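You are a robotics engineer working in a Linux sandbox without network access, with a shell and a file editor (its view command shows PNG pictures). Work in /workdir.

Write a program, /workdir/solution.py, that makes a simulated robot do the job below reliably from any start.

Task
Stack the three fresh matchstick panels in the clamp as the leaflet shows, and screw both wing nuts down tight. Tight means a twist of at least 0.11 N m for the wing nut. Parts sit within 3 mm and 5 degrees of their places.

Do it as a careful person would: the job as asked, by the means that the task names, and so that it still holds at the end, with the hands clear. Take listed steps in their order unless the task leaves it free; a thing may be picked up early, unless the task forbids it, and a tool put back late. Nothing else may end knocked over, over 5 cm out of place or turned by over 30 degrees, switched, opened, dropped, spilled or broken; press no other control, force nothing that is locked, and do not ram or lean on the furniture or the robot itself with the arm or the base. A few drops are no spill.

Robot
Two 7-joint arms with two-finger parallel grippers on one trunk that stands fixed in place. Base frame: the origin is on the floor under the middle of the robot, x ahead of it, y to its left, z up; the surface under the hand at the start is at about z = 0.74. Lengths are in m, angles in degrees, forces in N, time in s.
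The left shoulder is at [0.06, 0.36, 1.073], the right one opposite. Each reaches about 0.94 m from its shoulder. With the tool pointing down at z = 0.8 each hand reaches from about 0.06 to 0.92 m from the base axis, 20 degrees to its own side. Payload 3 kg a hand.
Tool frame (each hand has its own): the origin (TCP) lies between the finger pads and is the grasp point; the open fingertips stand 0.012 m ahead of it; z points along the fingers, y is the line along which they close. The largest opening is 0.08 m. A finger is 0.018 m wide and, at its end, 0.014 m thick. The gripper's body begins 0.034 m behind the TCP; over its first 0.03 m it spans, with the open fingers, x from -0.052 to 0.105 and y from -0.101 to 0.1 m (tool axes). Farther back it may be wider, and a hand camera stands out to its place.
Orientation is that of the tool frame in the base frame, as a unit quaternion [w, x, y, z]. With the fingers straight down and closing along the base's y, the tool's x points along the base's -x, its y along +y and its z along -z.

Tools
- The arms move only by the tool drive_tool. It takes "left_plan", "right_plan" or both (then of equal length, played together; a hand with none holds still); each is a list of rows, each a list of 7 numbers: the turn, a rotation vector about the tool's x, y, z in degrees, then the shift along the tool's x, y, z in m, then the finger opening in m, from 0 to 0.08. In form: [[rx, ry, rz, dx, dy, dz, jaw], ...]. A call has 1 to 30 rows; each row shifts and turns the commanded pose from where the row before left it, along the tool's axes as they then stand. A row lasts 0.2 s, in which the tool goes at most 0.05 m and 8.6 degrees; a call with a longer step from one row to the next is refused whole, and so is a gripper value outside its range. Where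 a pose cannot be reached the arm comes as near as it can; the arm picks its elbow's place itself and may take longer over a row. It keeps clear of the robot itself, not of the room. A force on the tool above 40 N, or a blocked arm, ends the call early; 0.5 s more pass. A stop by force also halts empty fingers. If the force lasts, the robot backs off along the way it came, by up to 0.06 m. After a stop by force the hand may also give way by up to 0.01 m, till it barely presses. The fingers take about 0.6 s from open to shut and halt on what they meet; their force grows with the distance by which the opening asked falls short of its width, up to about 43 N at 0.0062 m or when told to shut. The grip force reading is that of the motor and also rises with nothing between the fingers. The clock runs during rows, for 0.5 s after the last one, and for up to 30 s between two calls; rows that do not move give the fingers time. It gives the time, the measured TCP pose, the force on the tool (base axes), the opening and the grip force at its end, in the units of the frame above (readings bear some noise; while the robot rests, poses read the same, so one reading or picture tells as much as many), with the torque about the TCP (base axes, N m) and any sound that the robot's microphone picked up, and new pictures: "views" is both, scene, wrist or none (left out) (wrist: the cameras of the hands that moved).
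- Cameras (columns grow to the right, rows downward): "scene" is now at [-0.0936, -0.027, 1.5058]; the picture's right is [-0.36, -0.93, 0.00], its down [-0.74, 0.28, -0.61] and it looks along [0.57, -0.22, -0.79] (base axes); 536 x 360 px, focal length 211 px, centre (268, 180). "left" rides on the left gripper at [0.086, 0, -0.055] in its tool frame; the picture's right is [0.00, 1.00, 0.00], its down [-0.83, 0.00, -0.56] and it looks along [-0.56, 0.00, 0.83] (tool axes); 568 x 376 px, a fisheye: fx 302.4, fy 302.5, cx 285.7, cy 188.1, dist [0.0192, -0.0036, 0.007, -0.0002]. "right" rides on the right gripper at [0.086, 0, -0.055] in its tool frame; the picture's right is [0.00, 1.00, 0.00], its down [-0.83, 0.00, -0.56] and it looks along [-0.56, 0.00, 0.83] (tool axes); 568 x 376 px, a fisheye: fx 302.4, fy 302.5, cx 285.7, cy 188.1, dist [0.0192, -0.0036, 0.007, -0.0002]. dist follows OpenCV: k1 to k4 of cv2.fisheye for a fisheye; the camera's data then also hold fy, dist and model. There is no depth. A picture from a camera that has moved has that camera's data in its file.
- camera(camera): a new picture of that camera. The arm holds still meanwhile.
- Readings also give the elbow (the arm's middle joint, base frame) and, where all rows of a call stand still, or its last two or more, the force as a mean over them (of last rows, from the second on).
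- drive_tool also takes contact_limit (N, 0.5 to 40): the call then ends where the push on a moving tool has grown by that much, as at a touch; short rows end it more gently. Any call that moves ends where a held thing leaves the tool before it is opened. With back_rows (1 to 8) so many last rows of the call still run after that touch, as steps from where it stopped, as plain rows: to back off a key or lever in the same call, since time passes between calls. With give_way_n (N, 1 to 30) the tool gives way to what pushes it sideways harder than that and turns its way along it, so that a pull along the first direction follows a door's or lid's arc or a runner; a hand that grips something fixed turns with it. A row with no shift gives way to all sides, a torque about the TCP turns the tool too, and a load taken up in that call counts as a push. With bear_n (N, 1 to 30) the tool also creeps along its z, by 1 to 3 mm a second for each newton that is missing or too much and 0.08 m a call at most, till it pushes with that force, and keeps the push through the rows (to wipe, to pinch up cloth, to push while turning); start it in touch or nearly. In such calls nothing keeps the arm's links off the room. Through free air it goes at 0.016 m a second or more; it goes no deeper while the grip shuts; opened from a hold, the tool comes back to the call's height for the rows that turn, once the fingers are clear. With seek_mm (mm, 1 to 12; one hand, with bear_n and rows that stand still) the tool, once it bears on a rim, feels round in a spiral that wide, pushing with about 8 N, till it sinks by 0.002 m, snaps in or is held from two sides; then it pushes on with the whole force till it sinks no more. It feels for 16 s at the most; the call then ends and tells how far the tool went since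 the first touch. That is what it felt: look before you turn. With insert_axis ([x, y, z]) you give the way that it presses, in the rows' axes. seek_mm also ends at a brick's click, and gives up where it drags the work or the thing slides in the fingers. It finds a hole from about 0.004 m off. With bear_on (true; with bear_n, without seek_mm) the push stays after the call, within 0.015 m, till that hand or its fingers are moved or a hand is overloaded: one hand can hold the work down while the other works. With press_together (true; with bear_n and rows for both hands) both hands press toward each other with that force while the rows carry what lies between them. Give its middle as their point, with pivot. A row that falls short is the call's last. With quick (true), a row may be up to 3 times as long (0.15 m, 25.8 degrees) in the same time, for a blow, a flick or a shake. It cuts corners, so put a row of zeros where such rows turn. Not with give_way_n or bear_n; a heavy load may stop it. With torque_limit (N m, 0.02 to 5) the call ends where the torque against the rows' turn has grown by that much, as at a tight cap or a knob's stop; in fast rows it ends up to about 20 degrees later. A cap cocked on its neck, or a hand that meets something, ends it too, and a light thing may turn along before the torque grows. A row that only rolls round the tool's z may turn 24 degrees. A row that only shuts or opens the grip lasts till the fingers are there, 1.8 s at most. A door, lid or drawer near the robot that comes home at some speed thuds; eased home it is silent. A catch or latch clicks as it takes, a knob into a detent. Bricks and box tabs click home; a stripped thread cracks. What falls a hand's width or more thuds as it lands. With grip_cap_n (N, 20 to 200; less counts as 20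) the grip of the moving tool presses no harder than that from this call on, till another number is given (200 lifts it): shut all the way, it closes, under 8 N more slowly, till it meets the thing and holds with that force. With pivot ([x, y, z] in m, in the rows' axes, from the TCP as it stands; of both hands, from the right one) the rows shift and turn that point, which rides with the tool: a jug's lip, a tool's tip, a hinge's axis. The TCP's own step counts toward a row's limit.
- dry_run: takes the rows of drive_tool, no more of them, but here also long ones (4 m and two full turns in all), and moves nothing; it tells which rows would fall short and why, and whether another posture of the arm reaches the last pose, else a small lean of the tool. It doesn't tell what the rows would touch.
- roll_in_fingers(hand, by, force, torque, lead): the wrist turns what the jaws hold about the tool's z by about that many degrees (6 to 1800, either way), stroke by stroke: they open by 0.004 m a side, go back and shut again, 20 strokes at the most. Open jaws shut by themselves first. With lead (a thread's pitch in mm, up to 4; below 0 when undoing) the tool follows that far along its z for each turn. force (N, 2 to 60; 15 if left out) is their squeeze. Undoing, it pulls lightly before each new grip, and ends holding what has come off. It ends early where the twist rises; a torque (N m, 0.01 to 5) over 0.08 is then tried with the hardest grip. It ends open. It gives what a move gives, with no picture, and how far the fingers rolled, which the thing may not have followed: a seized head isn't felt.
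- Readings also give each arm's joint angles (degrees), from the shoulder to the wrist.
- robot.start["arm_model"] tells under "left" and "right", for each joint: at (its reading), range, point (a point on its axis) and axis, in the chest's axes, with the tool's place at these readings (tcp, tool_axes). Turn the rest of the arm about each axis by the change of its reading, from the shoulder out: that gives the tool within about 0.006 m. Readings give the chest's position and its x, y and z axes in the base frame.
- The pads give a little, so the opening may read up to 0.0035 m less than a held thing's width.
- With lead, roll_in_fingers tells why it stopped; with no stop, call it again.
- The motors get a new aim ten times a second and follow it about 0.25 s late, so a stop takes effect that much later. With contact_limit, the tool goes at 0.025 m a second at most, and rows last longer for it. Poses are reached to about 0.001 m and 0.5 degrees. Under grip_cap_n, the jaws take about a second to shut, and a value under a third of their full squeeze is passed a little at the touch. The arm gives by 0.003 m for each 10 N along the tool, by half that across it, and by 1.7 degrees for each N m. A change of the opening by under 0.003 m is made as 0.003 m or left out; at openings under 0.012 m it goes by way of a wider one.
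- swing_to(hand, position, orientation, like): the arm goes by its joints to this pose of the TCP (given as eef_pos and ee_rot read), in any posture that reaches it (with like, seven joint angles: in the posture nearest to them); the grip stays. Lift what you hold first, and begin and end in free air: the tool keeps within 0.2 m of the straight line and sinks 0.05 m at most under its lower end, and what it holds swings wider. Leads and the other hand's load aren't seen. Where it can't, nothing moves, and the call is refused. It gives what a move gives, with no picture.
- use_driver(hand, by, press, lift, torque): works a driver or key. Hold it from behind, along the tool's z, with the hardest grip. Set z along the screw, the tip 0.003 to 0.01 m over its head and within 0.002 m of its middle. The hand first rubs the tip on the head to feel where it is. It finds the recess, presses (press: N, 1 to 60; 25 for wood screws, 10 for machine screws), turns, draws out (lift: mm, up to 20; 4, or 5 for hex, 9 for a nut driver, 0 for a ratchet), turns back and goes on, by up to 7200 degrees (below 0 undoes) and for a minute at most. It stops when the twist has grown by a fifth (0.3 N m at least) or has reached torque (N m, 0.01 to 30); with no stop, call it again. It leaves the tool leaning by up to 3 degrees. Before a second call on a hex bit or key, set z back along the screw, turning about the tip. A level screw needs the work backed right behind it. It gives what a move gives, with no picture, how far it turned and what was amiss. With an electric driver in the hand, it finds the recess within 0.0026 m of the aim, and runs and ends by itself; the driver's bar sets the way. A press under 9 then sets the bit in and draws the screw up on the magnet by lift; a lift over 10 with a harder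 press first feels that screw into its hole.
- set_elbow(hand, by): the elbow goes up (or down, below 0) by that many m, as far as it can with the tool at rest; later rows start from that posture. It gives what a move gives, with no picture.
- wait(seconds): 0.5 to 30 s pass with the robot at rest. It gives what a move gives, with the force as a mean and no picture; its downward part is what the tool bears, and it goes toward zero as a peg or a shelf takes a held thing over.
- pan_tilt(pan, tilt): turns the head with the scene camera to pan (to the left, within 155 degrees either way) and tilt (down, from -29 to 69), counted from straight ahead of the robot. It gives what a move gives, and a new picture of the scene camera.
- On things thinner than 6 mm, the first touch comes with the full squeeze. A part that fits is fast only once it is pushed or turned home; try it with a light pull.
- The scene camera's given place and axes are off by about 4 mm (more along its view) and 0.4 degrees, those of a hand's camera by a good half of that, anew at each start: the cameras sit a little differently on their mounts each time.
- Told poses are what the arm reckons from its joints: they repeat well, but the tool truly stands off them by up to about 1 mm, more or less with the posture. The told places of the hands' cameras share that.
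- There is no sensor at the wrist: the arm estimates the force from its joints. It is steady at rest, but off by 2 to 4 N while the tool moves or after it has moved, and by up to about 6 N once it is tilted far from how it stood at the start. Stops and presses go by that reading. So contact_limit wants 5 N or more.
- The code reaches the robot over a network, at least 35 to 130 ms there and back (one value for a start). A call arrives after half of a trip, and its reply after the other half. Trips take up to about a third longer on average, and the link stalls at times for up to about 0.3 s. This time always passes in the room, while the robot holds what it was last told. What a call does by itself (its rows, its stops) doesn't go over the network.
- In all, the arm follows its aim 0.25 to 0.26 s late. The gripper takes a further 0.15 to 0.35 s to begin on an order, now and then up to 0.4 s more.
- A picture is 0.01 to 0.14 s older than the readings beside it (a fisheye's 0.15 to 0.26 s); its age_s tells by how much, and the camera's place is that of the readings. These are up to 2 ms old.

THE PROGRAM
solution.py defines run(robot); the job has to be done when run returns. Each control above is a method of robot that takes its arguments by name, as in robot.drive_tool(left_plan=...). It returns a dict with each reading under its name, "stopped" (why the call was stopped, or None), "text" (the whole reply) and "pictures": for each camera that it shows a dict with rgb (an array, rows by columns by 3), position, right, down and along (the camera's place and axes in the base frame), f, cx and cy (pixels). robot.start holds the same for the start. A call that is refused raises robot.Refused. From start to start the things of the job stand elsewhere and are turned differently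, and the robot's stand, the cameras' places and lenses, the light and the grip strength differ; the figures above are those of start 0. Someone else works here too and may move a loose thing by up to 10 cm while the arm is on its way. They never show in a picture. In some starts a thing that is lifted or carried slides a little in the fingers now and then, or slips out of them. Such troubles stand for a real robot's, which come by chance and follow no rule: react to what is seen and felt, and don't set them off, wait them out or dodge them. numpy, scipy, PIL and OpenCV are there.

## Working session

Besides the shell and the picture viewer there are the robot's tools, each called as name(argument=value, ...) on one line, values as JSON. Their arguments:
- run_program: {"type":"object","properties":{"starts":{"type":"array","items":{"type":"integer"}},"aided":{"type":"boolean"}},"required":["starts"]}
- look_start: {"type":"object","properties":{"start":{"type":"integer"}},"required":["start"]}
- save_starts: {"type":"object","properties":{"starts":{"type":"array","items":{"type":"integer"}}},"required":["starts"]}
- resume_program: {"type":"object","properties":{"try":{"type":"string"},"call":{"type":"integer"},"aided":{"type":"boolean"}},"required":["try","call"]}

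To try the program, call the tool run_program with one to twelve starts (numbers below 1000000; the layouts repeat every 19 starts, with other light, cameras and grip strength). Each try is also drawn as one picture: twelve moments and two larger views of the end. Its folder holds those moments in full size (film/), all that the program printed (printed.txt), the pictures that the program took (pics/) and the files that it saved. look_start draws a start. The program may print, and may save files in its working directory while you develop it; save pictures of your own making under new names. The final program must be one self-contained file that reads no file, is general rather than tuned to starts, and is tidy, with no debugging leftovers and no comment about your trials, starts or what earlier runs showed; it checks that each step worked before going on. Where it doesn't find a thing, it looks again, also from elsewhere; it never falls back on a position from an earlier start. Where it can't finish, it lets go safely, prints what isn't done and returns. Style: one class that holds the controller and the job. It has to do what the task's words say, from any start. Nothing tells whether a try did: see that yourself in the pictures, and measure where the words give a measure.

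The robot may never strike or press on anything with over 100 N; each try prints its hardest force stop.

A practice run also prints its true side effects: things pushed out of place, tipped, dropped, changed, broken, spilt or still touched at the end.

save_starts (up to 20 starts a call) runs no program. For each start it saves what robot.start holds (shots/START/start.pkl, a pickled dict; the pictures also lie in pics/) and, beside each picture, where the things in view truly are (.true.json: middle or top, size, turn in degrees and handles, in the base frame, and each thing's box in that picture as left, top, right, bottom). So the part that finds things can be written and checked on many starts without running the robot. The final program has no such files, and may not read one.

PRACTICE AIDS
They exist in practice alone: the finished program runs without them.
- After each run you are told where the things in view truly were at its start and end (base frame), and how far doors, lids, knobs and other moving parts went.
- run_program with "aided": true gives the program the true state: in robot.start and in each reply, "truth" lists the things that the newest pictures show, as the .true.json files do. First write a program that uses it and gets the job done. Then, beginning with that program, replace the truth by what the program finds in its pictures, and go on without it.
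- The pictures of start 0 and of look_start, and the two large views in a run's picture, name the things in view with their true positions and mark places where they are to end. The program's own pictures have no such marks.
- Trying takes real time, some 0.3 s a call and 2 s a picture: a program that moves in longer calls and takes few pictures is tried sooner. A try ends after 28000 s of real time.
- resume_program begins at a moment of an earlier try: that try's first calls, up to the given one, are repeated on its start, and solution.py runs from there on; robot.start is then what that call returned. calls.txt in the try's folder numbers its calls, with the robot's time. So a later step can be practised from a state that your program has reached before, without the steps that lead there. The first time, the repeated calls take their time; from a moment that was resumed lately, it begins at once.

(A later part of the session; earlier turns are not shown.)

```bash
cd /workdir && cat src/20_vision.py src/30_find.py
```

```text
    # ---------------------------------------------------------------- pictures

    def make_view(self, hand, picture, tool, jaw):
        """A picture with its camera, its colours scaled so that grey is grey and the mat's green is one."""
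        image = cv2.GaussianBlur(picture["rgb"].astype(np.float32), (0, 0), 0.6)
        red, green, blue = np.moveaxis(image, 2, 0)
        mat = (green > 1.03 * red) & (green > 1.15 * blue) & (red > 0.98 * blue) & (green > 25)
        if mat.mean() > 0.04:
            gain = MAT_COLOUR / np.median(image[mat], axis=0)
            grey = (self.likeness(image * gain, "white") > 0.2) & (image.max(axis=2) < 245)
            if grey.mean() > 0.02:
                white = np.median(image[grey], axis=0)
                gain = gain[1] * white[1] / white
            self.gain[hand] = gain
        told = np.eye(4)
        told[:3, :3] = Rotation.from_matrix(np.array([picture[k] for k in ("right", "down", "along")]).T).as_matrix()
        told[:3, 3] = picture["position"]
        return SimpleNamespace(hand=hand, image=image * self.gain[hand], told=told, tool=tool, lens=picture,
                               hiders=[(tool, planes) for planes in self.finger_planes(jaw)])

    def finger_planes(self, jaw):
        """The fingers and the gripper's body with some room round them, as they stand in the camera's way."""
        solids = [self.box((-0.05, 0.024), (-0.11, 0.11), (-0.08, -0.034))]
        for side in (-1, 1):
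            inner = jaw / 2 - 0.001
            tip = self.box((-0.011, 0.011), (side * inner, side * (inner + 0.017)), (-0.010, 0.014))
            root = self.box((-0.013, 0.013), (side * (inner + 0.012), side * (inner + 0.045)), (-0.04, -0.03))
            solids += [tip, np.vstack([tip[tip[:, 2] < 0], root])]
        return [self.planes(solid) for solid in solids]

    def camera(self, view):
        return view.told @ self.mount[view.hand]

    def project(self, view, points, camera=None):
        """The pixels of points in a fisheye picture."""
        camera = self.camera(view) if camera is None else camera
        local = (points - camera[:3, 3]) @ camera[:3, :3]
        lens, radius = view.lens, np.hypot(local[..., 0], local[..., 1]) + 1e-12
        angle = np.arctan2(radius, local[..., 2])
        bent = np.minimum(angle, 1.4) ** 2
        scale = angle * (1 + bent * np.polyval(np.array(lens["dist"])[::-1], bent)) / radius
        return local[..., :2] * scale[..., None] * (lens["f"], lens["fy"]) + (lens["cx"] - 0.5, lens["cy"] - 0.5)

    @staticmethod
    def sample(image, pixels):
        pixels = pixels.astype(np.float32)
        return cv2.remap(image, pixels[..., 0], pixels[..., 1], cv2.INTER_LINEAR)

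    def in_sight(self, view, points, hiders=()):
        """Which points lie within the picture and behind none of the solids, given as (pose, planes)."""
        pixels = self.project(view, points)
        seen = ((pixels > 4) & (pixels < np.array(view.image.shape[1::-1]) - 5)).all(axis=1)
        eye = self.camera(view)[:3, 3]
        for pose, planes in [*view.hiders, *hiders]:
            normals = planes[:, :3] @ pose[:3, :3].T
            height = normals @ (eye - pose[:3, 3]) + planes[:, 3] + 0.0002
            rate = (points[seen] - eye) @ normals.T + 1e-12
            reach = -height / rate
            enters = np.where(rate < 0, reach, 0).max(axis=1, initial=0)
            seen[seen] = enters >= np.where(rate > 0, reach, 1).min(axis=1, initial=1)
        return seen

    @staticmethod
    def likeness(image, colour):
        """How much each pixel looks like one of the kit's materials, from 0 to 1."""
        red, green, blue = np.moveaxis(image, -1, 0)
        light = (red + green + blue) / 3
        warm, yellow = (red - green) / (light + 0.08), (green - blue) / (light + 0.08)

        def ramp(value, low, high):
            return np.clip((value - low) / (high - low), 0, 1)

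        if colour == "wood":
            return ramp(warm, -0.08, -0.01) * ramp(warm + yellow, 0.05, 0.14)
        if colour == "brass":
            return ramp(warm, -0.07, 0.0) * ramp(yellow - 0.6 * warm, 0.17, 0.29)
        if colour == "teal":
            return ramp(-warm, 0.06, 0.14) * ramp(warm + yellow, 0.02, -0.08)
        if colour == "mat":
            return ramp(-warm, 0.02, 0.08) * ramp(warm + yellow, -0.02, 0.06) * ramp(yellow, 0.08, 0.18)
        grey = ramp(np.hypot(warm, yellow), 0.24, 0.12)
        if colour == "white":
            return grey * ramp(light, 0.9, 2.1)
        if colour == "black":
            return np.maximum(grey * ramp(light, 1.3, 0.7), ramp(light, 0.4, 0.25))
        return grey

    # ---------------------------------------------------------------- measuring by edges

    def visible_edges(self, view, kind, pose, hiders):
        """The edge points of a thing that a view shows, with their pixels and their outward directions there."""
        model = self.models[kind]
        to_eye = self.apply(np.linalg.inv(pose), self.camera(view)[:3, 3]) - model.points
        to_eye /= np.linalg.norm(to_eye, axis=1, keepdims=True)
        first, second = (to_eye * model.first).sum(axis=1), (to_eye * model.second).sum(axis=1)
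        outline = (first * second < 0) & ~model.rim
        sharp = (model.first * model.second).sum(axis=1) < 0.5
        crease = np.where(model.rim, first > 0.3, sharp & (np.minimum(first, second) > 0))
        chosen = np.flatnonzero(outline | crease)
        own = [(pose, planes) for planes in model.planes] if len(model.planes) > 1 else []
        chosen = chosen[self.in_sight(view, self.apply(pose, model.points[chosen]), [*own, *hiders])]
        points = model.points[chosen]
        pixels, along, outward = self.project(view, self.apply(pose, [
            points, points + 1e-4 * model.along[chosen], points + 1e-4 * (model.first + model.second)[chosen]]))
        length = np.linalg.norm(along - pixels, axis=1) + 1e-12
        along = (along - pixels) / length[:, None]
        normal = along[:, ::-1] * (1, -1)
        normal *= np.where((normal * (outward - pixels)).sum(axis=1) < 0, -1, 1)[:, None]
        return SimpleNamespace(view=view, points=points, pixels=pixels, along=along, normal=normal,
                               length=length, outline=outline[chosen], colours=model.colours[chosen])

    def edge_matches(self, view, kind, pose, reach, hiders):
        """A thing's visible edge points, each with the nearest fitting edge within so many pixels."""
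        edges = self.visible_edges(view, kind, pose, hiders)
        if len(edges.points) < 5:
            return None
        steps = np.arange(-2 * reach - 6, 2 * reach + 10) / 2
        lines = edges.pixels[:, None] + steps[:, None] * edges.normal[:, None]
        profile = sum(self.sample(view.image, lines + side * edges.along[:, None]) for side in (-1, 0, 1)) / 3
        like = np.zeros(profile.shape[:2])
        for colour in np.unique(edges.colours):
            like[edges.colours == colour] = self.likeness(profile[edges.colours == colour], colour)
        if kind == "nut":
            like = np.maximum(like, 0.6 * (profile[..., 0] > 1.8))
        light, shiny = profile.mean(axis=2), edges.colours == "steel"
        profile[shiny] = 3 * (profile[shiny] - light[shiny, :, None])
        slope = np.linalg.norm(profile[:, 2:] - profile[:, :-2], axis=2)
        before, here, after = slope[:, 4:-9], slope[:, 5:-8], slope[:, 6:-7]
        inside, outside, steps = like[:, 3:-12], like[:, 9:-6], steps[6:-9]
        if kind in ("beam", "collar"):
            inside = np.maximum(inside, like[:, :-15])
        clean = 1 - 0.7 * like[:, 15:] * (kind == "panel")
        fits = np.where(edges.outline[:, None], inside * clean * (1 - 0.6 * outside), 0.5 * np.maximum(inside, outside))
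        contrast = here / (light[:, 6:-9] + 0.3)
        score = np.sqrt(contrast) * fits * ((here >= before) & (here > after) & (contrast > 0.04))
        rows, best = np.arange(len(score)), (score * np.exp(-(steps / reach) ** 2)).argmax(axis=1)
        before, here, after = before[rows, best], here[rows, best], after[rows, best]
        offset = steps[best] + np.clip(0.25 * (after - before) / (2 * here - before - after + 1e-9), -0.25, 0.25)
        edges.found = edges.pixels + offset[:, None] * edges.normal
        edges.weight = np.minimum(score[rows, best] / 0.4, 1)
        edges.clean = np.where(edges.outline, clean[rows, best], 1)
        return edges

    def fit(self, kind, guess, views, spread, reaches=(8, 5, 3, 2, 2), hiders=(), axes=np.eye(3), calibrate=False):
        """Fit a thing's pose to its edges in some views; returns the pose and the share of edges that agree.

        spread tells how far the guess may be off along and about three axes, in m and degrees.
        With calibrate, the way that the camera sits on its mount is fitted as well.
        """
        hand = views[0].hand
        mount = self.mount[hand]
        scale = np.array([*spread, 0.3] + ([0.002] * 3 + [0.25] * 3 if calibrate else []))
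        state = np.zeros(len(scale))

        def unpack(values):
            values = values * scale
            seat = self.moved(np.eye(4), values[7:10], values[10:]) if calibrate else None
            return self.moved(guess, axes @ values[:3], axes @ values[3:6]), values[6], seat

        def errors(values):
            pose, swell, seat = unpack(values)
            return np.concatenate([
                ((self.project(m.view, self.apply(pose, m.points), m.view.told @ seat if calibrate else None)
                  - m.found) * m.normal).sum(axis=1) + swell * m.outline for m in matches])

        for reach in reaches:
            matches = [self.edge_matches(view, kind, unpack(state)[0], reach, hiders) for view in views]
            matches = [m for m in matches if m]
            if not matches:
                self.mount[hand] = mount
                return guess, 0.0
            weight = np.concatenate([m.weight for m in matches])
            error = errors(state)
            slopes = np.array([(errors(state + 1e-3 * unit) - error) / 1e-3 for unit in np.eye(len(state))]).T
            step = np.zeros(len(state))
            for tolerance in (reach, reach / 2, reach / 4, reach / 4):
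                trust = weight / (1 + ((error + slopes @ step) / tolerance) ** 2) ** 2 / tolerance
                step = -np.linalg.solve(slopes.T @ (slopes * trust[:, None]) + np.eye(len(state)),
                                        slopes.T @ (trust * error) + state)
            state += step
            if calibrate:
                self.mount[hand] = unpack(state)[2]
        worth = np.concatenate([np.where(m.outline, 1, 0.4) * m.length / m.length.mean() for m in matches])
        agreed = (np.abs(errors(state)) < 1.2) * (weight > 0.25) * np.concatenate([m.clean for m in matches])
        self.dbg = matches, errors(state), unpack(state)
        return unpack(state)[0], worth @ agreed / max(worth.sum(), 20)

    # ---------------------------------------------------------------- finding things

    def chart(self, views, level, middle, half, feature, hiders=()):
        """A feature of the pictures laid out on a level plane; returns the grid, the values and what was seen."""
        x, y = (np.arange(m - h, m + h, CELL) for m, h in zip(middle, half))
        grid = np.stack([*np.meshgrid(x, y, indexing="ij"), np.full((len(x), len(y)), level)], axis=2)
        total, weights = np.zeros(grid.shape[:2]), np.zeros(grid.shape[:2])
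        for view in views:
            away = grid - view.told[:3, 3]
            weight = self.in_sight(view, grid.reshape(-1, 3), hiders).reshape(grid.shape[:2])
            weight = weight * (away[..., 2] / np.linalg.norm(away, axis=2)) ** 6
            total += weight * self.sample(feature(view.image), self.project(view, grid))
            weights += weight
        return grid, total / (weights + 1e-9), weights > 0.004

    @staticmethod
    def patch_mean(values, seen, yaw, inner, outer):
        """Round each cell, the mean over a turned rectangle without an inner one, and how much of it was seen."""
        side = np.arange(-(np.hypot(*outer) // (2 * CELL)) - 1, np.hypot(*outer) // (2 * CELL) + 2) * CELL
        x, y = np.meshgrid(side, side, indexing="ij")
        cos, sin = np.cos(np.radians(yaw)), np.sin(np.radians(yaw))
        along, across = 2 * np.abs(x * cos + y * sin), 2 * np.abs(y * cos - x * sin)
        patch = (along <= outer[0]) & (across <= outer[1]) & ~((along < inner[0]) & (across < inner[1]))
        total, share = (cv2.filter2D(layer.astype(np.float32), -1, (patch / patch.sum()).astype(np.float32),
                                     borderType=cv2.BORDER_CONSTANT) for layer in (values * seen, seen))
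        return total / np.maximum(share, 0.5), share

    def candidates(self, kind, views, middle, half, hiders, count, floor=MAT):
        """Rough poses of things of a kind that lie at about the level of a floor, the likeliest first."""
        size = np.full(2, 0.018) if kind in ROUND else np.array(SIZE[kind][:2]) + 0.014 * (kind == "bed")
        level = floor + (0.005 * (floor > MAT) if kind in ROUND else 0.014)
        grid, like, seen = self.chart(views, level, middle, half, lambda im: self.likeness(im, COLOUR[kind]), hiders)
        if kind == "nut":
            like = cv2.morphologyEx(like, cv2.MORPH_CLOSE, np.ones((5, 5), np.uint8))
        yaws = np.arange(0, 180, 6) if kind not in ROUND else [0]
        scores = []
        for yaw in yaws:
            inside = self.patch_mean(like, seen, yaw, (0, 0), size)[0]
            if kind in ROUND:
                around = self.patch_mean(like, seen, yaw, size + 0.022, size + 0.036)[0]
            else:
                ends = self.patch_mean(like, seen, yaw, size + 0.008, size + (0.03, 0))[0]
                sides = self.patch_mean(like, seen, yaw, size + 0.008, size + (0, 0.03))[0]
                around = np.maximum(ends, sides) * 0.6 + (ends + sides) * 0.2
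            scores.append(inside - around)
        best, turn = np.max(scores, axis=0), np.argmax(scores, axis=0)
        best[~self.on_work_area(grid, 0.0 if kind == "bed" else 0.07)] = 0
        found = []
        while len(found) < count and best.max() > 0.15:
            cell = np.unravel_index(best.argmax(), best.shape)
            pose = self.pose((*grid[cell][:2], floor + SIZE[kind][2] / 2), z=yaws[turn[cell]])
            found.append((best[cell], pose))
            best[(np.abs(self.apply(np.linalg.inv(pose), grid)[..., :2]) < size * 0.5 + 0.012).all(axis=2)] = 0
        return found

    def on_work_area(self, points, margin):
        """Whether points lie over the board, within a margin round it, or between it and the leaflet."""
        x, y, _ = np.moveaxis(self.apply(np.linalg.inv(self.board), points), -1, 0)
        return (np.abs(x) < BOARD[0] / 2 + margin) & (-BOARD[1] / 2 - margin < y) & (y < BOARD[1] / 2 + 2 * margin)

    def over_bed(self, pose):
        return bool((np.abs(self.apply(np.linalg.inv(self.bed.pose), pose[:3, 3])[:2]) < (0.1, 0.053)).all())
< truncated lines 250-254 >
...=2)
            filled = cv2.morphologyEx(light, cv2.MORPH_CLOSE, np.ones((7, 7), np.uint8))
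            return np.clip((filled - light) / filled.clip(0.1) / 0.2, 0, 1) * (filled > 1.1)

        grid, lines, seen = self.chart(views, TABLE, self.board[:2, 3] + (0.25, 0), (0.2, 0.45), line)
        seen &= self.apply(np.linalg.inv(self.board), grid)[..., 1] > BOARD[1] / 2 + 0.008
        yaws = np.arange(60, 121)
        scores = np.array([self.patch_mean(lines, seen, yaw, (0, 0), (LEAFLET[1], 0.005))[0] for yaw in yaws])
        k, *cell = np.unravel_index((scores - 4 * (grid[..., 0] - grid[0, 0, 0]) * 0.5).argmax(), scores.shape)
        return self.pose(grid[tuple(cell)], z=yaws[k] - 90)

    def find_board(self, views):
        """The pose of the green board; its y points away from the robot."""
        grid, like, seen = self.chart(views, MAT, (0.55, -0.1), (0.35, 0.75), lambda im: self.likeness(im, "mat"))
        _, labels, stats, _ = cv2.connectedComponentsWithStats(((like > 0.5) & seen).astype(np.uint8))
        cells = grid[labels == 1 + stats[1:, cv2.CC_STAT_AREA].argmax()][:, :2]
        middle, (length, width), yaw = cv2.minAreaRect(cells.astype(np.float32))
        return self.pose((*middle, MAT), z=(yaw + 90 * (length < width)) % 180 - 180)

    def close_up(self, kind, place, view, hiders):
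        """The part of a picture round a place: the blob of a round part's colour, and its edges by direction."""
        middle, eye = self.project(view, place), self.camera(view)[:3, 3]
        reach = int(0.04 * view.lens["f"] / np.linalg.norm(place - eye))
        corner = np.round(middle).astype(int) - reach
        pixels = corner + np.stack(np.meshgrid(*[np.arange(2 * reach + 1)] * 2), axis=2)
        steps = np.linalg.pinv((self.project(view, place + 1e-3 * np.eye(3)) - middle).T / 1e-3)
        points = place + (pixels - middle) @ steps.T
        seen = self.in_sight(view, points.reshape(-1, 3), hiders).reshape(pixels.shape[:2])
        image = self.sample(view.image, pixels)
        like = self.likeness(image, COLOUR[kind]) * seen
        count, labels = cv2.connectedComponents(cv2.dilate((like > 0.4).astype(np.uint8), np.ones((3, 3))))
        if count < 2:
            return None
        near = like * np.exp(-(np.linalg.norm(pixels - middle, axis=2) / (0.35 * reach)) ** 2)
        blob = like * (labels == 1 + np.bincount(labels.ravel(), near.ravel())[1:].argmax())
        if kind == "nut":
            like = np.maximum(like, 0.6 * (image[..., 0] > 1.8) * cv2.dilate(blob, np.ones((9, 9))))
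        down, right = np.gradient(image, axis=(0, 1)) / (image.mean(axis=2, keepdims=True) + 0.3)
        edges = np.zeros((2, 16, *like.shape), np.float32)
        for k, (cos, sin, _) in enumerate(self.rod(1, [0], sides=16)):
            slope = np.linalg.norm(right * cos + down * sin, axis=2) - np.linalg.norm(down * cos - right * sin, axis=2)
            slope = np.sqrt(np.clip(slope / 0.12, 0, 1))
            inside, outside = (self.sample(like, pixels - corner + side * np.array([cos, sin])) for side in (-2, 2))
            edges[:, k] = slope * np.maximum(inside, outside) * 0.7, slope * inside * (1 - 0.6 * outside)
        return SimpleNamespace(view=view, corner=corner, seen=seen, blob=blob, edges=edges, eye=eye, steps=steps,
                               middle=(points * blob[..., None]).sum(axis=(0, 1)) / blob.sum())

    def blob_score(self, kind, pose, crop):
        """How well a thing's filled outline covers the blob of its colour, and nothing else."""
        drawn = np.zeros(crop.blob.shape, np.uint8)
        for solid in self.models[kind].solids:
            pixels = (self.project(crop.view, self.apply(pose, solid)) - crop.corner) * 8
            cv2.fillConvexPoly(drawn, cv2.convexHull(pixels.astype(np.int32)), 1, shift=3)
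        common = (drawn * crop.blob).sum()
        return common / ((drawn * crop.seen).sum() + crop.blob.sum() - common + 1)

    def edge_score(self, kind, pose, crop, hiders, play):
        """How well a thing's edges lie on those of a picture if it may shift by a share of the crop, and that shift."""
        edges = self.visible_edges(crop.view, kind, pose, hiders)
        way = np.round(np.arctan2(edges.normal[:, 1], edges.normal[:, 0]) * 8 / np.pi).astype(int) % 16
        most = round(play * len(crop.blob) / 2)
        shifts = 2 * np.mgrid[-most:most + 1, -most:most + 1].reshape(2, -1).T
        at = (np.round(edges.pixels - crop.corner).astype(int) + shifts[:, None]).clip(0, len(crop.blob) - 1)
        scores = crop.edges[edges.outline.astype(int), way, at[..., 1], at[..., 0]].sum(axis=1) / (len(way) + 15)
        return scores.max(), crop.steps @ shifts[scores.argmax()]

    def orient(self, kind, place, views, hiders=()):
        """The pose of a collar or nut that lies near a place, any way up; None if nothing of its colour is there."""
        crops = [self.close_up(kind, place, view, hiders) for view in views
                 if self.in_sight(view, place[None], hiders)[0]]
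        crops = [crop for crop in crops if crop]
        if not crops:
            return None
        middle = self.crossing(crops, [crop.middle for crop in crops], place)
        ranked = []
        for turn in self.lies[kind]:
            pose = self.pose(middle) @ turn
            scores, shifts = zip(*[self.edge_score(kind, pose, crop, hiders, 0.09) for crop in crops])
            ranked.append((np.mean(scores), pose, shifts))
        ranked.sort(key=lambda entry: -entry[0])
        fits = []
        for _, pose, shifts in ranked[:8]:
            pose = self.moved(pose, self.crossing(crops, middle + shifts, middle) - middle)
            pose, _ = self.fit(kind, pose, [crop.view for crop in crops], [0.004] * 3 + [10] * 3, (5, 3, 2, 2), hiders)
            fits.append(pose)
        return max(fits, key=lambda pose: sum(self.edge_score(kind, pose, crop, hiders, 0)[0]
                                              + self.blob_score(kind, pose, crop) / 2 for crop in crops))

    @staticmethod
    def crossing(crops, points, guess):
        """Where the lines from the cameras through some points meet; a guess of the height breaks ties."""
        rays = [point - crop.eye for crop, point in zip(crops, points)]
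        across = [np.eye(3) - np.outer(ray, ray) / (ray @ ray) for ray in rays] + [np.diag((0, 0, 0.02))]
        return np.linalg.solve(sum(across), sum(matrix @ point for matrix, point in zip(across, [*points, guess])))

    def ways_to_lie(self, kind):
        """Turns that cover the ways a round part can lie, with the middle of its outline at the origin."""
        spins = range(0, 180, 20) if kind == "nut" else [0]
        turns = [self.pose(z=yaw) for yaw in (range(0, 180, 12) if kind == "nut" else [0])]
        for lean in (25, 55, 90, 125, 155) if kind == "nut" else (25, 55, 90):
            for heading in np.arange(0, 360, 20 / np.sin(np.radians(lean))):
                turns += [self.pose(x=lean, z=heading) @ self.pose(z=spin) for spin in spins]
        return [turn @ self.pose((0, 0, 0.0025 * (kind == "nut"))) for turn in turns]

    def measure(self, kind, guess, views, hiders):
        """The pose of a loose part that lies near a rough pose, and the share of its edges that the views confirm.

        A pose that rests on something flat is preferred, and a level one most.
        """
        if kind in ROUND:
            guess = self.orient(kind, guess[:3, 3], views, hiders)
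            if guess is None:
                return None, 0.0
        spread, reaches = ((0.001,) * 3 + (2,) * 3, (3, 2)) if kind in ROUND else ((0.008,) * 3 + (2, 6, 4), (12, 8, 5, 3, 2))
        free, share = self.fit(kind, guess, views, spread, reaches, hiders, guess[:3, :3])
        if kind != "nut" and free[2, 2] < 0:
            free = free @ self.pose(x=180)
        inside = (np.array(BOARD) / 2 - np.abs(self.apply(np.linalg.inv(self.board), free[:3, 3])[:2])).min()
        floors = [TABLE] * int(inside < SIZE[kind][0] / 2) + [MAT] * int(inside > -0.01) + [RISER] * (kind in SLABS)
        floors += [BED, BEAM_TOP] * (kind in ROUND and self.over_bed(free))
        starts = [(free, 2, 0.2)] + [(self.pose(free[:3, 3], z=self.yaw(free)), 0, 0.3)] * int(self.tilt(free) < 30)
        options = [(share, free, share)]
        for floor, (start, tilt, bonus) in itertools.product(floors, starts):
            drop = floor - self.apply(start, self.models[kind].points)[:, 2].min()
            if abs(drop) < 0.013:
                pose, share = self.fit(kind, self.moved(start, (0, 0, drop)), views, (0.004, 0.004, 0, tilt, tilt, 3),
                                       (6, 4, 3, 2), hiders)
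                options.append((share + bonus - 0.2 * (drop / 0.008) ** 2, pose, share))
        _, pose, share = max(options, key=lambda option: option[0])
        return self.heads_up(pose, views) if kind == "panel" else pose, share

    def heads_up(self, pose, views):
        """A panel's pose, turned so that its y points to the red heads."""
        redness = []
        for side in (-1, 1):
            points = self.apply(pose, self.box(np.linspace(-0.055, 0.055, 23), [side * 0.018], [0.00375]))
            colours = np.vstack([self.sample(view.image, self.project(view, points)[None])[0][self.in_sight(view, points)]
                                 for view in views]).sum(axis=0)
            redness.append(colours[0] / (colours[1] + 1e-9))
        return pose if redness[1] > redness[0] else pose @ self.pose(z=180)

    def evidence(self, kind, view, known):
        """By pixel: what speaks for a slab of a kind (below zero, against it), for a panel's heads, and what counts.

        Known things may hide the slab or look like it. A panel is a little yellower than the bed.
        """
        like = self.likeness(view.image, COLOUR[kind])
        hue = view.image @ (-1, 2, -1) / (view.image.mean(axis=2) + 0.08)
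        heads = like * np.clip((-hue - 0.02) / 0.1, 0, 1)
        owner = np.zeros(like.shape, np.uint8)
        for k, thing in enumerate([self.bed, *known], 1):
            points = self.models[thing.kind].points
            points = points[points[:, 2] <= 0] * (1.1, 1.2, 1) if thing is self.bed else points * 1.05
            pixels = self.project(view, self.apply(thing.pose, points))
            cv2.fillConvexPoly(owner, cv2.convexHull(pixels.astype(np.int32)), k)
        wood = (owner == 1) & (like > 0.9)
        if kind == "panel" and wood.any():
            yellower = np.clip((cv2.blur(hue, (3, 3)) - np.percentile(hue[wood], 40) - 0.015) / 0.025, 0, 1)
            like = np.where(owner == 1, np.maximum(like * yellower, heads), like)
        layers = np.dstack([np.where(owner > 1, like, 1.5 * like - 0.5), heads, np.ones_like(like)])
        layers[np.isin(owner, [k for k, thing in enumerate(known, 2) if thing.kind == kind])] = (0, 0, 1)
        layers[round(FINGER_ROW * len(layers)):] = 0
        return cv2.GaussianBlur(layers.astype(np.float32), (0, 0), 0.7)

    def judge(self, kind, views, known):
        """A function that scores poses of a slab: they should cover much of its colour, stand out and have room."""
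        x, y, z = np.array(SIZE[kind]) / 2 - 0.0015
        inner = self.box(np.linspace(-x, x, 7), (-y, 0, y), (-z, z))
        outer = np.array([(-x / 2, -1), (-x / 2, 1), (x / 2, -1), (x / 2, 1), (-x - 0.014, 0), (x + 0.014, 0)])
        heads = (inner[:, 1] > 0) & (kind == "panel")
        layers, heights = [self.evidence(kind, view, known) for view in views], self.relief(0, self.stack)

        def scores(poses):
            turns, places = poses[:, :3, :3], poses[:, :3, 3]
            points = inner @ turns.transpose(0, 2, 1) + places[:, None]
            total, seen = 0.0, 0.2
            for view, layer in zip(views, layers):
                away = places - view.told[:3, 3]
                across = np.cross(turns[..., 0], away)
                across /= np.linalg.norm(across, axis=1, keepdims=True)
                half = np.abs(across[:, None] @ turns)[:, 0] @ (0, y, z)
                ring = outer @ np.stack([turns[..., 0], across * (half[:, None] + 0.009)], axis=1) + places[:, None]
                within, around = (self.sample(layer, self.project(view, at)) for at in (points, ring))
                cover = np.where(heads, within[..., 1], within[..., 0]).mean(axis=1)
                weight = (0.3 / np.linalg.norm(away, axis=1)) ** 4
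                total += weight * (cover - around[..., 0].clip(0).mean(axis=1)) * half / y
                seen += weight * within[..., 2].mean(axis=1)
            sunk = -self.above(heights, points.reshape(-1, 3)).reshape(len(poses), -1)
            return total / seen - (sunk / 0.008).clip(0, 1).mean(axis=1)

        return scores

    def breed(self, scores, place):
        """The pose near a place that scores best, bred from random ones."""
        poses = np.tile(self.pose(place), (4000, 1, 1))
        poses[:, :3, 3] += self.chance.normal(0, (0.025, 0.025, 0.015), (len(poses), 3))
        angles = self.chance.uniform(-1, 1, (len(poses), 3)) * (180, 35, 180)
        poses[:, :3, :3] = Rotation.from_euler("xyz", angles, degrees=True).as_matrix()
        for spread in np.geomspace(1, 0.04, 28):
            poses = poses[np.argsort(-scores(poses))[:round(10 + 100 * spread)].repeat(10)]
            noise = self.chance.normal(0, spread, (len(poses), 6)) * (self.chance.random((len(poses), 6)) < 0.6)
            noise[::10] = 0
            steps = np.tile(np.eye(4), (len(poses), 1, 1))
            steps[:, :3, 3] = noise[:, :3] * (0.02, 0.01, 0.01)
            steps[:, :3, :3] = Rotation.from_rotvec(noise[:, 3:] * (0.5, 0.2, 0.2)).as_matrix()
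            poses = poses @ steps
        return poses[0]

    def search(self, kind, places, views, known):
        """The pose of a slab that lies anyhow near one of some places; None if there is none."""
        scores = self.judge(kind, views, known)
        poses = np.array([self.breed(scores, place) for place in places])
        marks = scores(poses) * self.on_work_area(poses[:, :3, 3], 0.05)
        if marks.max() < 0.2:
            return None
        pose = poses[marks.argmax()]
        fits = [self.fit(kind, self.moved(pose @ self.pose(x=roll), (0, 0, rise)), self.nearest(views, pose, 5),
                         (0.003,) * 3 + (4, 3, 3), (5, 3, 2, 2), self.hiders([self.bed, *self.stack]), pose[:3, :3])
                for roll in (0, -15, 15, -35, 35) for rise in (0, -0.005)]
        pose = max(fits, key=lambda fit: fit[1] + scores(fit[0][None])[0])[0]
        return pose if pose[2, 2] > 0 else pose @ self.pose(y=180)

    def nearest(self, views, pose, count):
        """The nearest ones of the views in which a place isn't hidden by the stack."""
        views = sorted(views, key=lambda view: (not self.in_sight(view, pose[None, :3, 3], self.hiders(self.stack))[0],
                                                np.linalg.norm((view.told - pose)[:3, 3])))
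        return views[:count]
```

```bash
cd /workdir && cat src/40_move.py src/50_world.py
```

```text
    # ---------------------------------------------------------------- moving

    @staticmethod
    def expect(condition, trouble):
        if not condition:
            raise InterruptedError(trouble)

    def tool(self, hand):
        w, x, y, z = self.state[hand + "_ee_rot"]
        pose = self.pose(self.state[hand + "_eef_pos"])
        pose[:3, :3] = Rotation.from_quat([x, y, z, w]).as_matrix()
        return pose

    def width(self, hand):
        return self.state[hand + "_gripper_width"]

    def play(self, hand, rows, **options):
        """Run rows of (turn, shift) and tell whether they ran to their end. What is held must stay held."""
        for first in range(0, len(rows), 30):
            plan = [[*map(float, row), self.jaw[hand]] for row in rows[first:first + 30]]
            self.state = self.robot.drive_tool(**{hand + "_plan": plan}, **options)
            stopped = self.state["stopped"] or ""
            if self.held and self.held.hand == hand:
                self.expect(self.width(hand) > 0.6 * self.held.width and "left the tool" not in stopped,
                            f"the {self.held.kind} slipped in the fingers")
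            if stopped:
                return False
        return True

    def rows(self, hand, poses, step=0.04, turn=8.0):
        """Rows that lead from the tool's pose through some poses."""
        rows, now = [], self.tool(hand)
        for pose in poses:
            shift, spin = self.gap(now, pose)
            count = int(max(np.linalg.norm(shift) / step, np.linalg.norm(spin) / turn)) + 1
            for _ in range(count):
                rows.append([*(spin @ now[:3, :3] / count), *(shift @ now[:3, :3] / count)])
                now = self.moved(now, shift / count, spin / count)
        return rows

    def set_jaw(self, hand, opening, **options):
        self.jaw[hand] = float(min(opening, 0.08))
        self.play(hand, [[0] * 6], **options)

    def twist(self, hand, pose):
        """How far a tool pose is turned about the vertical from the middle of the wrist's range."""
        _, _, z, w = Rotation.from_matrix((pose @ DOWN)[:3, :3]).as_quat()
        x, y, _ = pose[:3, 3] - SHOULDER[hand]
        return (np.degrees(2 * np.arctan2(z, w) - np.arctan2(y, x)) + 45 * SIDE[hand] + 180) % 360 - 180

    def twisted(self, hand, pose, twist):
        """A tool pose turned about the vertical till it has a given twist."""
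        return self.moved(pose, turn=(0, 0, twist - self.twist(hand, pose)))

    @staticmethod
    def stretch(hand, pose):
        """How far the wrist would be beyond an easy reach of the shoulder."""
        x, y, z = (pose[:3, 3] - SHOULDER[hand]) @ pose[:3, :3]
        return np.hypot(np.hypot(x, y) - 0.088, z - 0.207) - 0.705

    def in_reach(self, hand, pose):
        return self.stretch(hand, pose) <= 0 and abs(self.twist(hand, pose)) <= TWIST_RANGE

    def relief(self, margin, things=None):
        """The height map of the scenery and some things, all of them grown sideways by a margin.

        What lies beyond the work area, or hasn't been seen yet, counts as standing high.
        """
        things = self.stack + self.loose if things is None else things
        heights = np.full(MAP_SHAPE, TABLE + (0.11 if self.scenery else LEAFLET[2]), np.float32)
        solids = [self.apply(thing.pose, solid) for thing in self.scenery + things
                  for solid in self.models[thing.kind].solids]
        for corners in sorted(solids, key=lambda corners: corners[:, 2].max()):
            cells = np.round((corners[:, 1::-1] - MAP_CORNER[::-1]) / MAP_CELL * 16).astype(np.int32)
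            cv2.fillConvexPoly(heights, cv2.convexHull(cells), corners[:, 2].max(), shift=4)
        side = 2 * round(margin / MAP_CELL) + 1
        return cv2.dilate(heights, cv2.getStructuringElement(cv2.MORPH_ELLIPSE, (side, side)))

    @staticmethod
    def above(heights, points):
        """How far each point lies above a height map."""
        cells = np.round((points[:, :2] - MAP_CORNER) / MAP_CELL).astype(int).clip(0, np.array(MAP_SHAPE) - 1)
        return points[:, 2] - heights[cells[:, 0], cells[:, 1]]

    def room(self, heights, tool, opening, held=None):
        """How far a hand, with what it holds, stays above a height map."""
        finger = self.finger + (0, opening / 2, 0)
        points = [self.body, finger, finger * (1, -1, 1)]
        if held:
            points.append(self.apply(held.pose, self.models[held.kind].points))
        return self.above(heights, self.apply(tool, np.vstack(points))).min()

    def route(self, hand, goal):
        """Poses that lead from the tool's pose to a goal, or as low over it as is safe. Parts are carried low."""
        start, heights = self.tool(hand), self.relief(0.02)
        first, last = self.twist(hand, start), self.twist(hand, goal)
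        shift, lean = self.gap(self.twisted(hand, start, 0), self.twisted(hand, goal, 0))
        count = min(int(max(np.linalg.norm(shift) / 0.03, abs(last - first) / 15, np.linalg.norm(lean) / 15)) + 1, 24)
        held = self.held if self.held and self.held.hand == hand else None
        poses, levels = [], []
        for share in np.linspace(0, 1, count + 1):
            pose = self.moved(self.twisted(hand, start, 0), share * shift, share * lean)
            poses.append(self.twisted(hand, pose, first + share * (last - first)))
            levels.append(pose[2, 3] + 0.03 - self.room(heights, poses[-1], self.width(hand), held))
        for k, pose in enumerate(poses):
            pose[2, 3] = max(min(start[2, 3], goal[2, 3]) if held else pose[2, 3], *levels[max(k - 2, 0):k + 3])
        return poses + [self.moved(goal, (0, 0, max(levels[-1] - goal[2, 3], 0)))]

    def can_reach(self, hand, goal):
        """Whether the arm can follow the route to a goal, and go down to it, once the other has made way."""
        self.park(OTHER[hand])
        plan = [[*map(float, row), self.jaw[hand]] for row in self.rows(hand, self.route(hand, goal) + [goal], 1, 179)]
        return "every row is in reach" in self.robot.dry_run(**{hand + "_plan": plan})["text"]

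    def travel(self, hand, goal):
        """Bring a hand to a goal, or over it if that lies low; the other hand makes way first."""
        self.park(OTHER[hand])
        self.expect(self.play(hand, self.rows(hand, self.route(hand, goal))), "the arm met something on its way")
        self.raise_elbow(hand)

    def raise_elbow(self, hand):
        """Bring an elbow that has come to lean sideways back over the line from the shoulder to the hand."""
        x, y, _ = self.tool(hand)[:3, 3] - SHOULDER[hand]
        for _ in range(4):
            if abs((self.state[hand + "_elbow"] - SHOULDER[hand]) @ (-y, x, 0)) > 0.08 * np.hypot(x, y):
                self.state = self.robot.set_elbow(hand=hand, by=0.2)

    def park(self, hand):
        """Bring a hand out of the way, with its arm in a plain posture."""
        goal = self.twisted(hand, self.pose(PARK[hand]) @ DOWN, 0)
        if np.linalg.norm(self.tool(hand)[:3, 3] - goal[:3, 3]) > 0.03:
            if self.play(hand, self.rows(hand, self.route(hand, goal))):
                x, y, z, w = Rotation.from_matrix(goal[:3, :3]).as_quat()
                self.state = self.robot.swing_to(hand=hand, position=list(PARK[hand]), orientation=[w, x, y, z],
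                                                 like=PARK_JOINTS)

    def settle(self, hand, goal, tolerance=0.0005):
        """Correct the tool's pose till the ends of a slab in it would be that near to their places."""
        for _ in range(7):
            now = self.tool(hand)
            shift, turn = self.gap(now, goal)
            if np.hypot(*shift[:2]) + np.radians(abs(turn[2])) * STUD_X < tolerance and abs(shift[2]) < 0.002:
                break
            self.play(hand, self.rows(hand, [self.moved(now, 0.8 * shift, 0.8 * turn)]))

    def lower(self, hand, goal):
        """Go straight down to a goal, gently, and tell how far over it a touch stopped the tool."""
        self.settle(hand, self.moved(goal, (0, 0, self.tool(hand)[2, 3] - goal[2, 3])), 0.002)
        return self.sink(hand, goal[2, 3])

    def sink(self, hand, level):
        """Go to a level, very gently at first and at last, and tell how far over it a touch stopped the tool."""
        now, rows = self.tool(hand), []
        whole = level - now[2, 3]
        first, last = np.clip(whole / 2, -0.006, 0), np.clip(whole / 2, -0.005, 0)
        for way, step in ((first, 0.002), (whole - first - last, 0.005), (last, 0.0013)):
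            rows += self.rows(hand, [self.moved(now, (0, 0, way))], step) if way else []
        self.play(hand, rows, contact_limit=8)
        return self.tool(hand)[2, 3] - level

    def rise(self, hand, height):
        self.play(hand, self.rows(hand, [self.moved(self.tool(hand), (0, 0, height))], 0.015))

    def look(self, hand):
        picture = self.robot.camera(camera=hand)["pictures"][hand]
        return self.make_view(hand, picture, self.tool(hand), self.width(hand))

    def look_from(self, hand, pose):
        """A picture from a tool pose, or from as near to it as the arm reaches."""
        while self.stretch(hand, pose) > 0:
            pose = self.moved(pose, 0.01 * (SHOULDER[hand] - pose[:3, 3]) * (1, 1, 0))
        self.travel(hand, self.twisted(hand, pose, np.clip(self.twist(hand, pose), -TWIST_RANGE, TWIST_RANGE)))
        return self.look(hand)

    # ---------------------------------------------------------------- knowing where things are

    def hiders(self, things, margin=0.0):
        return [(thing.pose, self.models[thing.kind].cover - (0, 0, 0, margin)) for thing in things]

    def survey(self):
        """Look over the whole work area, each time from other places, and list the parts that are still loose."""
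        shift = np.array([(0, 0), (0.05, 0.06), (-0.04, -0.06)][self.surveys % 3])
        self.surveys += 1
        views = []
        for hand, x, y in (("left", 0.45, 0.18), ("left", 0.65, 0.18), ("right", 0.45, -0.12), ("right", 0.65, -0.12),
                           ("right", 0.65, -0.42), ("right", 0.45, -0.42)):
            if self.jaw[hand] < 0.08:
                self.set_jaw(hand, 0.08)
            views.append(self.look_from(hand, self.pose((*(shift + (x, y)), 1.045), y=24) @ DOWN))
        if self.bed:
            over = self.pose((*self.bed.pose[:2, 3], 0.97)) @ DOWN
            views += [self.look_from("right", self.twisted("right", over, twist) @ self.pose((0.06, 0, 0)))
                      for twist in (-130, -70, 0, 70, 130)]
        else:
            self.find_clamp(views)
        self.take_stock(views)

    def find_clamp(self, views):
        """Find the board, the leaflet and the bed, and learn from the bed how the hand cameras sit."""
        self.board = self.find_board(views)
        self.leaflet = self.thing("leaflet", self.find_leaflet(views))
        found = self.candidates("bed", views, self.board[:2, 3], (0.2, 0.45), self.hiders([self.leaflet]), 1)
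        self.expect(found and found[0][0] > 0.5, "the clamp's bed wasn't seen")
        bed = self.thing("bed", self.pose((*found[0][1][:2, 3], BED), z=self.yaw(found[0][1]) % 180 - 180))
        board = self.thing("board", self.board)
        self.scenery = [self.thing("table", self.board), board, self.leaflet, bed]
        for hand in ("right", "left"):
            seen = [view for view in views if view.hand == hand]
            for twist in (-90, 0, 90):
                over = self.twisted(hand, self.pose((*bed.pose[:2, 3], 0.91)) @ DOWN, twist * -SIDE[hand])
                seen.append(self.look_from(hand, over @ self.pose((0.02, 0, 0))))
            bed.pose, share = self.fit("bed", bed.pose, seen, (0.005, 0.005, 0.0003, 0, 0, 3), (14, 8, 5, 3, 2, 2),
                                       calibrate=True)
            self.expect(share > 0.3, "the clamp's bed couldn't be measured")
        self.board = board.pose = self.fit("board", self.board, views, (0.004, 0.004, 0, 0, 0, 1),
                                           hiders=self.hiders([self.leaflet, bed]))[0]
        self.bed = bed

    def take_stock(self, views):
        """List the loose parts: of each kind the best fitting ones, as many as the stack still needs."""
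        self.loose = []
        for kind in ("beam", "caul", "panel", "nut", "collar"):
            needed = ORDER[len(self.stack):].count(kind)
            poses = self.sightings(kind, views, needed + 4) if needed else []
            for pose in poses:
                others = [thing for thing in self.stack + self.loose if thing.kind == kind]
                if needed and all(np.linalg.norm((thing.pose - pose)[:3, 3]) > 0.015 for thing in others):
                    if kind in ROUND or self.lies_flat(kind, pose, views):
                        self.loose.append(self.thing(kind, pose))
                        self.note_risers(self.loose[-1])
                        needed -= 1
            places = [*self.apply(self.bed.pose, self.box([0], (-0.08, -0.04, 0, 0.04, 0.08), [0.025])),
                      *[pose[:3, 3] for pose in poses]]
            for _ in range(needed * (kind in SLABS)):
                pose = self.search(kind, places, views, self.stack + self.loose)
                self.loose += [] if pose is None else [self.thing(kind, pose, askew=True)]

    def sightings(self, kind, views, count):
        """Poses at which a part of a kind may lie, the likeliest first. A small one may have fallen on the clamp."""
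        known = [self.leaflet, self.bed, *self.stack, *self.loose]
        hiders = self.hiders(known, 0.004)
        rough = self.candidates(kind, views, self.board[:2, 3] + (0.03, 0), (0.3, 0.55), hiders, count)
        for floor in (BED, BEAM_TOP, BED + STUD_TOP) if kind in ROUND and self.surveys > 1 else ():
            found = self.candidates(kind, views, self.bed.pose[:2, 3], (0.13, 0.13), hiders, 3, floor)
            rough += [(likely, guess) for likely, guess in found if self.over_bed(guess)]
        found = []
        for likely, guess in rough:
            pose, share = self.measure(kind, guess, self.nearest(views, guess, 3), self.hiders(known))
            if share > 0.25 or kind in SLABS:
                found.append((share + likely, pose))
        return [pose for _, pose in sorted(found, key=lambda entry: -entry[0])]

    def lies_flat(self, kind, pose, views):
        """Whether the views bear out that a slab lies level at a pose, and no higher than on the risers."""
        return (self.tilt(pose) < 3 and pose[2, 3] < RISER + SIZE[kind][2] / 2 + 0.003
                and self.judge(kind, views, self.stack + self.loose)(pose[None])[0] > 0.3)

    def note_risers(self, slab):
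        """Where a panel or caul lies level at the height of the risers, there is a pair of them under it."""
        pose = self.pose((*slab.pose[:2, 3], RISER), z=self.yaw(slab.pose))
        raised = abs(slab.pose[2, 3] - SIZE[slab.kind][2] / 2 - RISER) < 0.004 and not slab.askew
        known = [thing.pose for thing in self.scenery if thing.kind == "risers"]
        if slab.kind in ("panel", "caul") and raised and all(np.linalg.norm((at - pose)[:3, 3]) > 0.04 for at in known):
            self.scenery.append(self.thing("risers", pose))

    def look_over(self, hand, place):
        """Two pictures from close over a place; steeper ones if it lies behind the stack."""
        if self.jaw[hand] < 0.08:
            self.set_jaw(hand, 0.08)
        x, y, z = self.apply(np.linalg.inv(self.bed.pose), place)
        ahead, lean = (0.06, 24) if abs(x) < 0.11 and 0.02 < y < 0.09 and z < 0.04 and self.stack else (-0.005, 0)
        sides = sorted((-0.07, 0.07), key=lambda side: abs(place[1] + side - self.tool(hand)[1, 3]))
        return [self.look_from(hand, self.pose(place + (ahead, side, 0.135), y=lean) @ DOWN) for side in sides]

    def examine(self, hand, thing):
        """Measure a loose part from close by."""
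        place, kind = thing.pose[:3, 3], thing.kind
        views = self.look_over(hand, place)
        others = [other for other in self.stack + self.loose if other is not thing]
        if thing.askew:
            pose, _ = self.fit(kind, thing.pose, views, (0.001,) * 3 + (1,) * 3, (4, 2, 2), self.hiders(others))
            there = self.judge(kind, views, others)(pose[None])[0] > 0.1
        else:
            pose, share = self.measure(kind, thing.pose, views, self.hiders([self.bed, *others]))
            there = share > 0.35 and np.linalg.norm(pose[:3, 3] - place) < 0.03
        self.expect(there, f"the {kind} isn't where it was")
        thing.pose = pose
        self.note_risers(thing)

    def fit_held(self, view):
        """The pose of the held part, which may have slid or tipped in the fingers, and the share of edges that agree."""
        held, axes = self.held, view.tool[:3, :3]
        spread = (0.003, 0.001, 0.002, 1.5, 4, 1) if held.kind in SLABS else (0.003, 0.001, 0.0007, 1, 5, 8)
        tips = [self.pose((0, 0, z), y=y) for y in (0, -12, 12, -25, 25) for z in (0, -0.005, 0.005)]
        slides = [self.pose((x, 0, 0)) for x in np.arange(-0.0175, 0.02, 0.005)]
        rolls = [self.pose(x=x) for x in (-7, 7) if held.kind in SLABS]
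        best, most = view.tool @ held.pose, 0.0
        for moves in (tips, slides, tips[:3] + rolls):
            now = np.linalg.inv(view.tool) @ best
            lean = self.pose(y=np.degrees(np.arctan2(now[0, 2], now[2, 2]))) @ DOWN
            for move in moves:
                guess = view.tool @ lean @ move @ np.linalg.inv(lean) @ now
                pose, share = self.fit(held.kind, guess, [view], spread, (14, 8, 5, 3, 2, 2), axes=axes)
                share -= 20 * abs((pose - view.tool @ held.pose)[:3, 3] @ axes[:, 2]) * (held.kind in ROUND)
                if share > most + 0.02:
                    best, most = pose, share
        return best, most

    def measure_held(self, view):
        pose, share = self.fit_held(view)
        self.expect(share > 0.25, f"the {self.held.kind} can't be made out in the fingers")
        self.held.pose = np.linalg.inv(view.tool) @ pose
        view.hiders += self.hiders([self.thing(self.held.kind, pose)])

    def view_bed(self):
        """Measure the held part and the bed in the same two pictures, so that the camera's errors cancel."""
        hand = self.held.hand
        over = self.bed.pose @ self.pose((0, 0, 0.135), z=90 - 90 * SIDE[hand]) @ DOWN
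        poses = sorted((over @ self.pose((0.04, side, 0)) for side in (-0.07, 0.07)),
                       key=lambda pose: np.linalg.norm((pose - self.tool(hand))[:2, 3]))
        views = []
        for pose in poses:
            views.append(self.look_from(hand, pose))
            self.measure_held(views[-1])
        pose, share = self.fit("bed", self.bed.pose, views, (0.002, 0.002, 0.002, 0, 0, 1),
                               hiders=self.hiders(self.stack))
        self.expect(share > 0.25, "the clamp's bed isn't where it was")
        shift, turn = self.gap(self.bed.pose, pose)
        for thing in [self.bed, *self.stack]:
            thing.pose = self.moved(thing.pose, shift * (1, 1, 0), turn)
```

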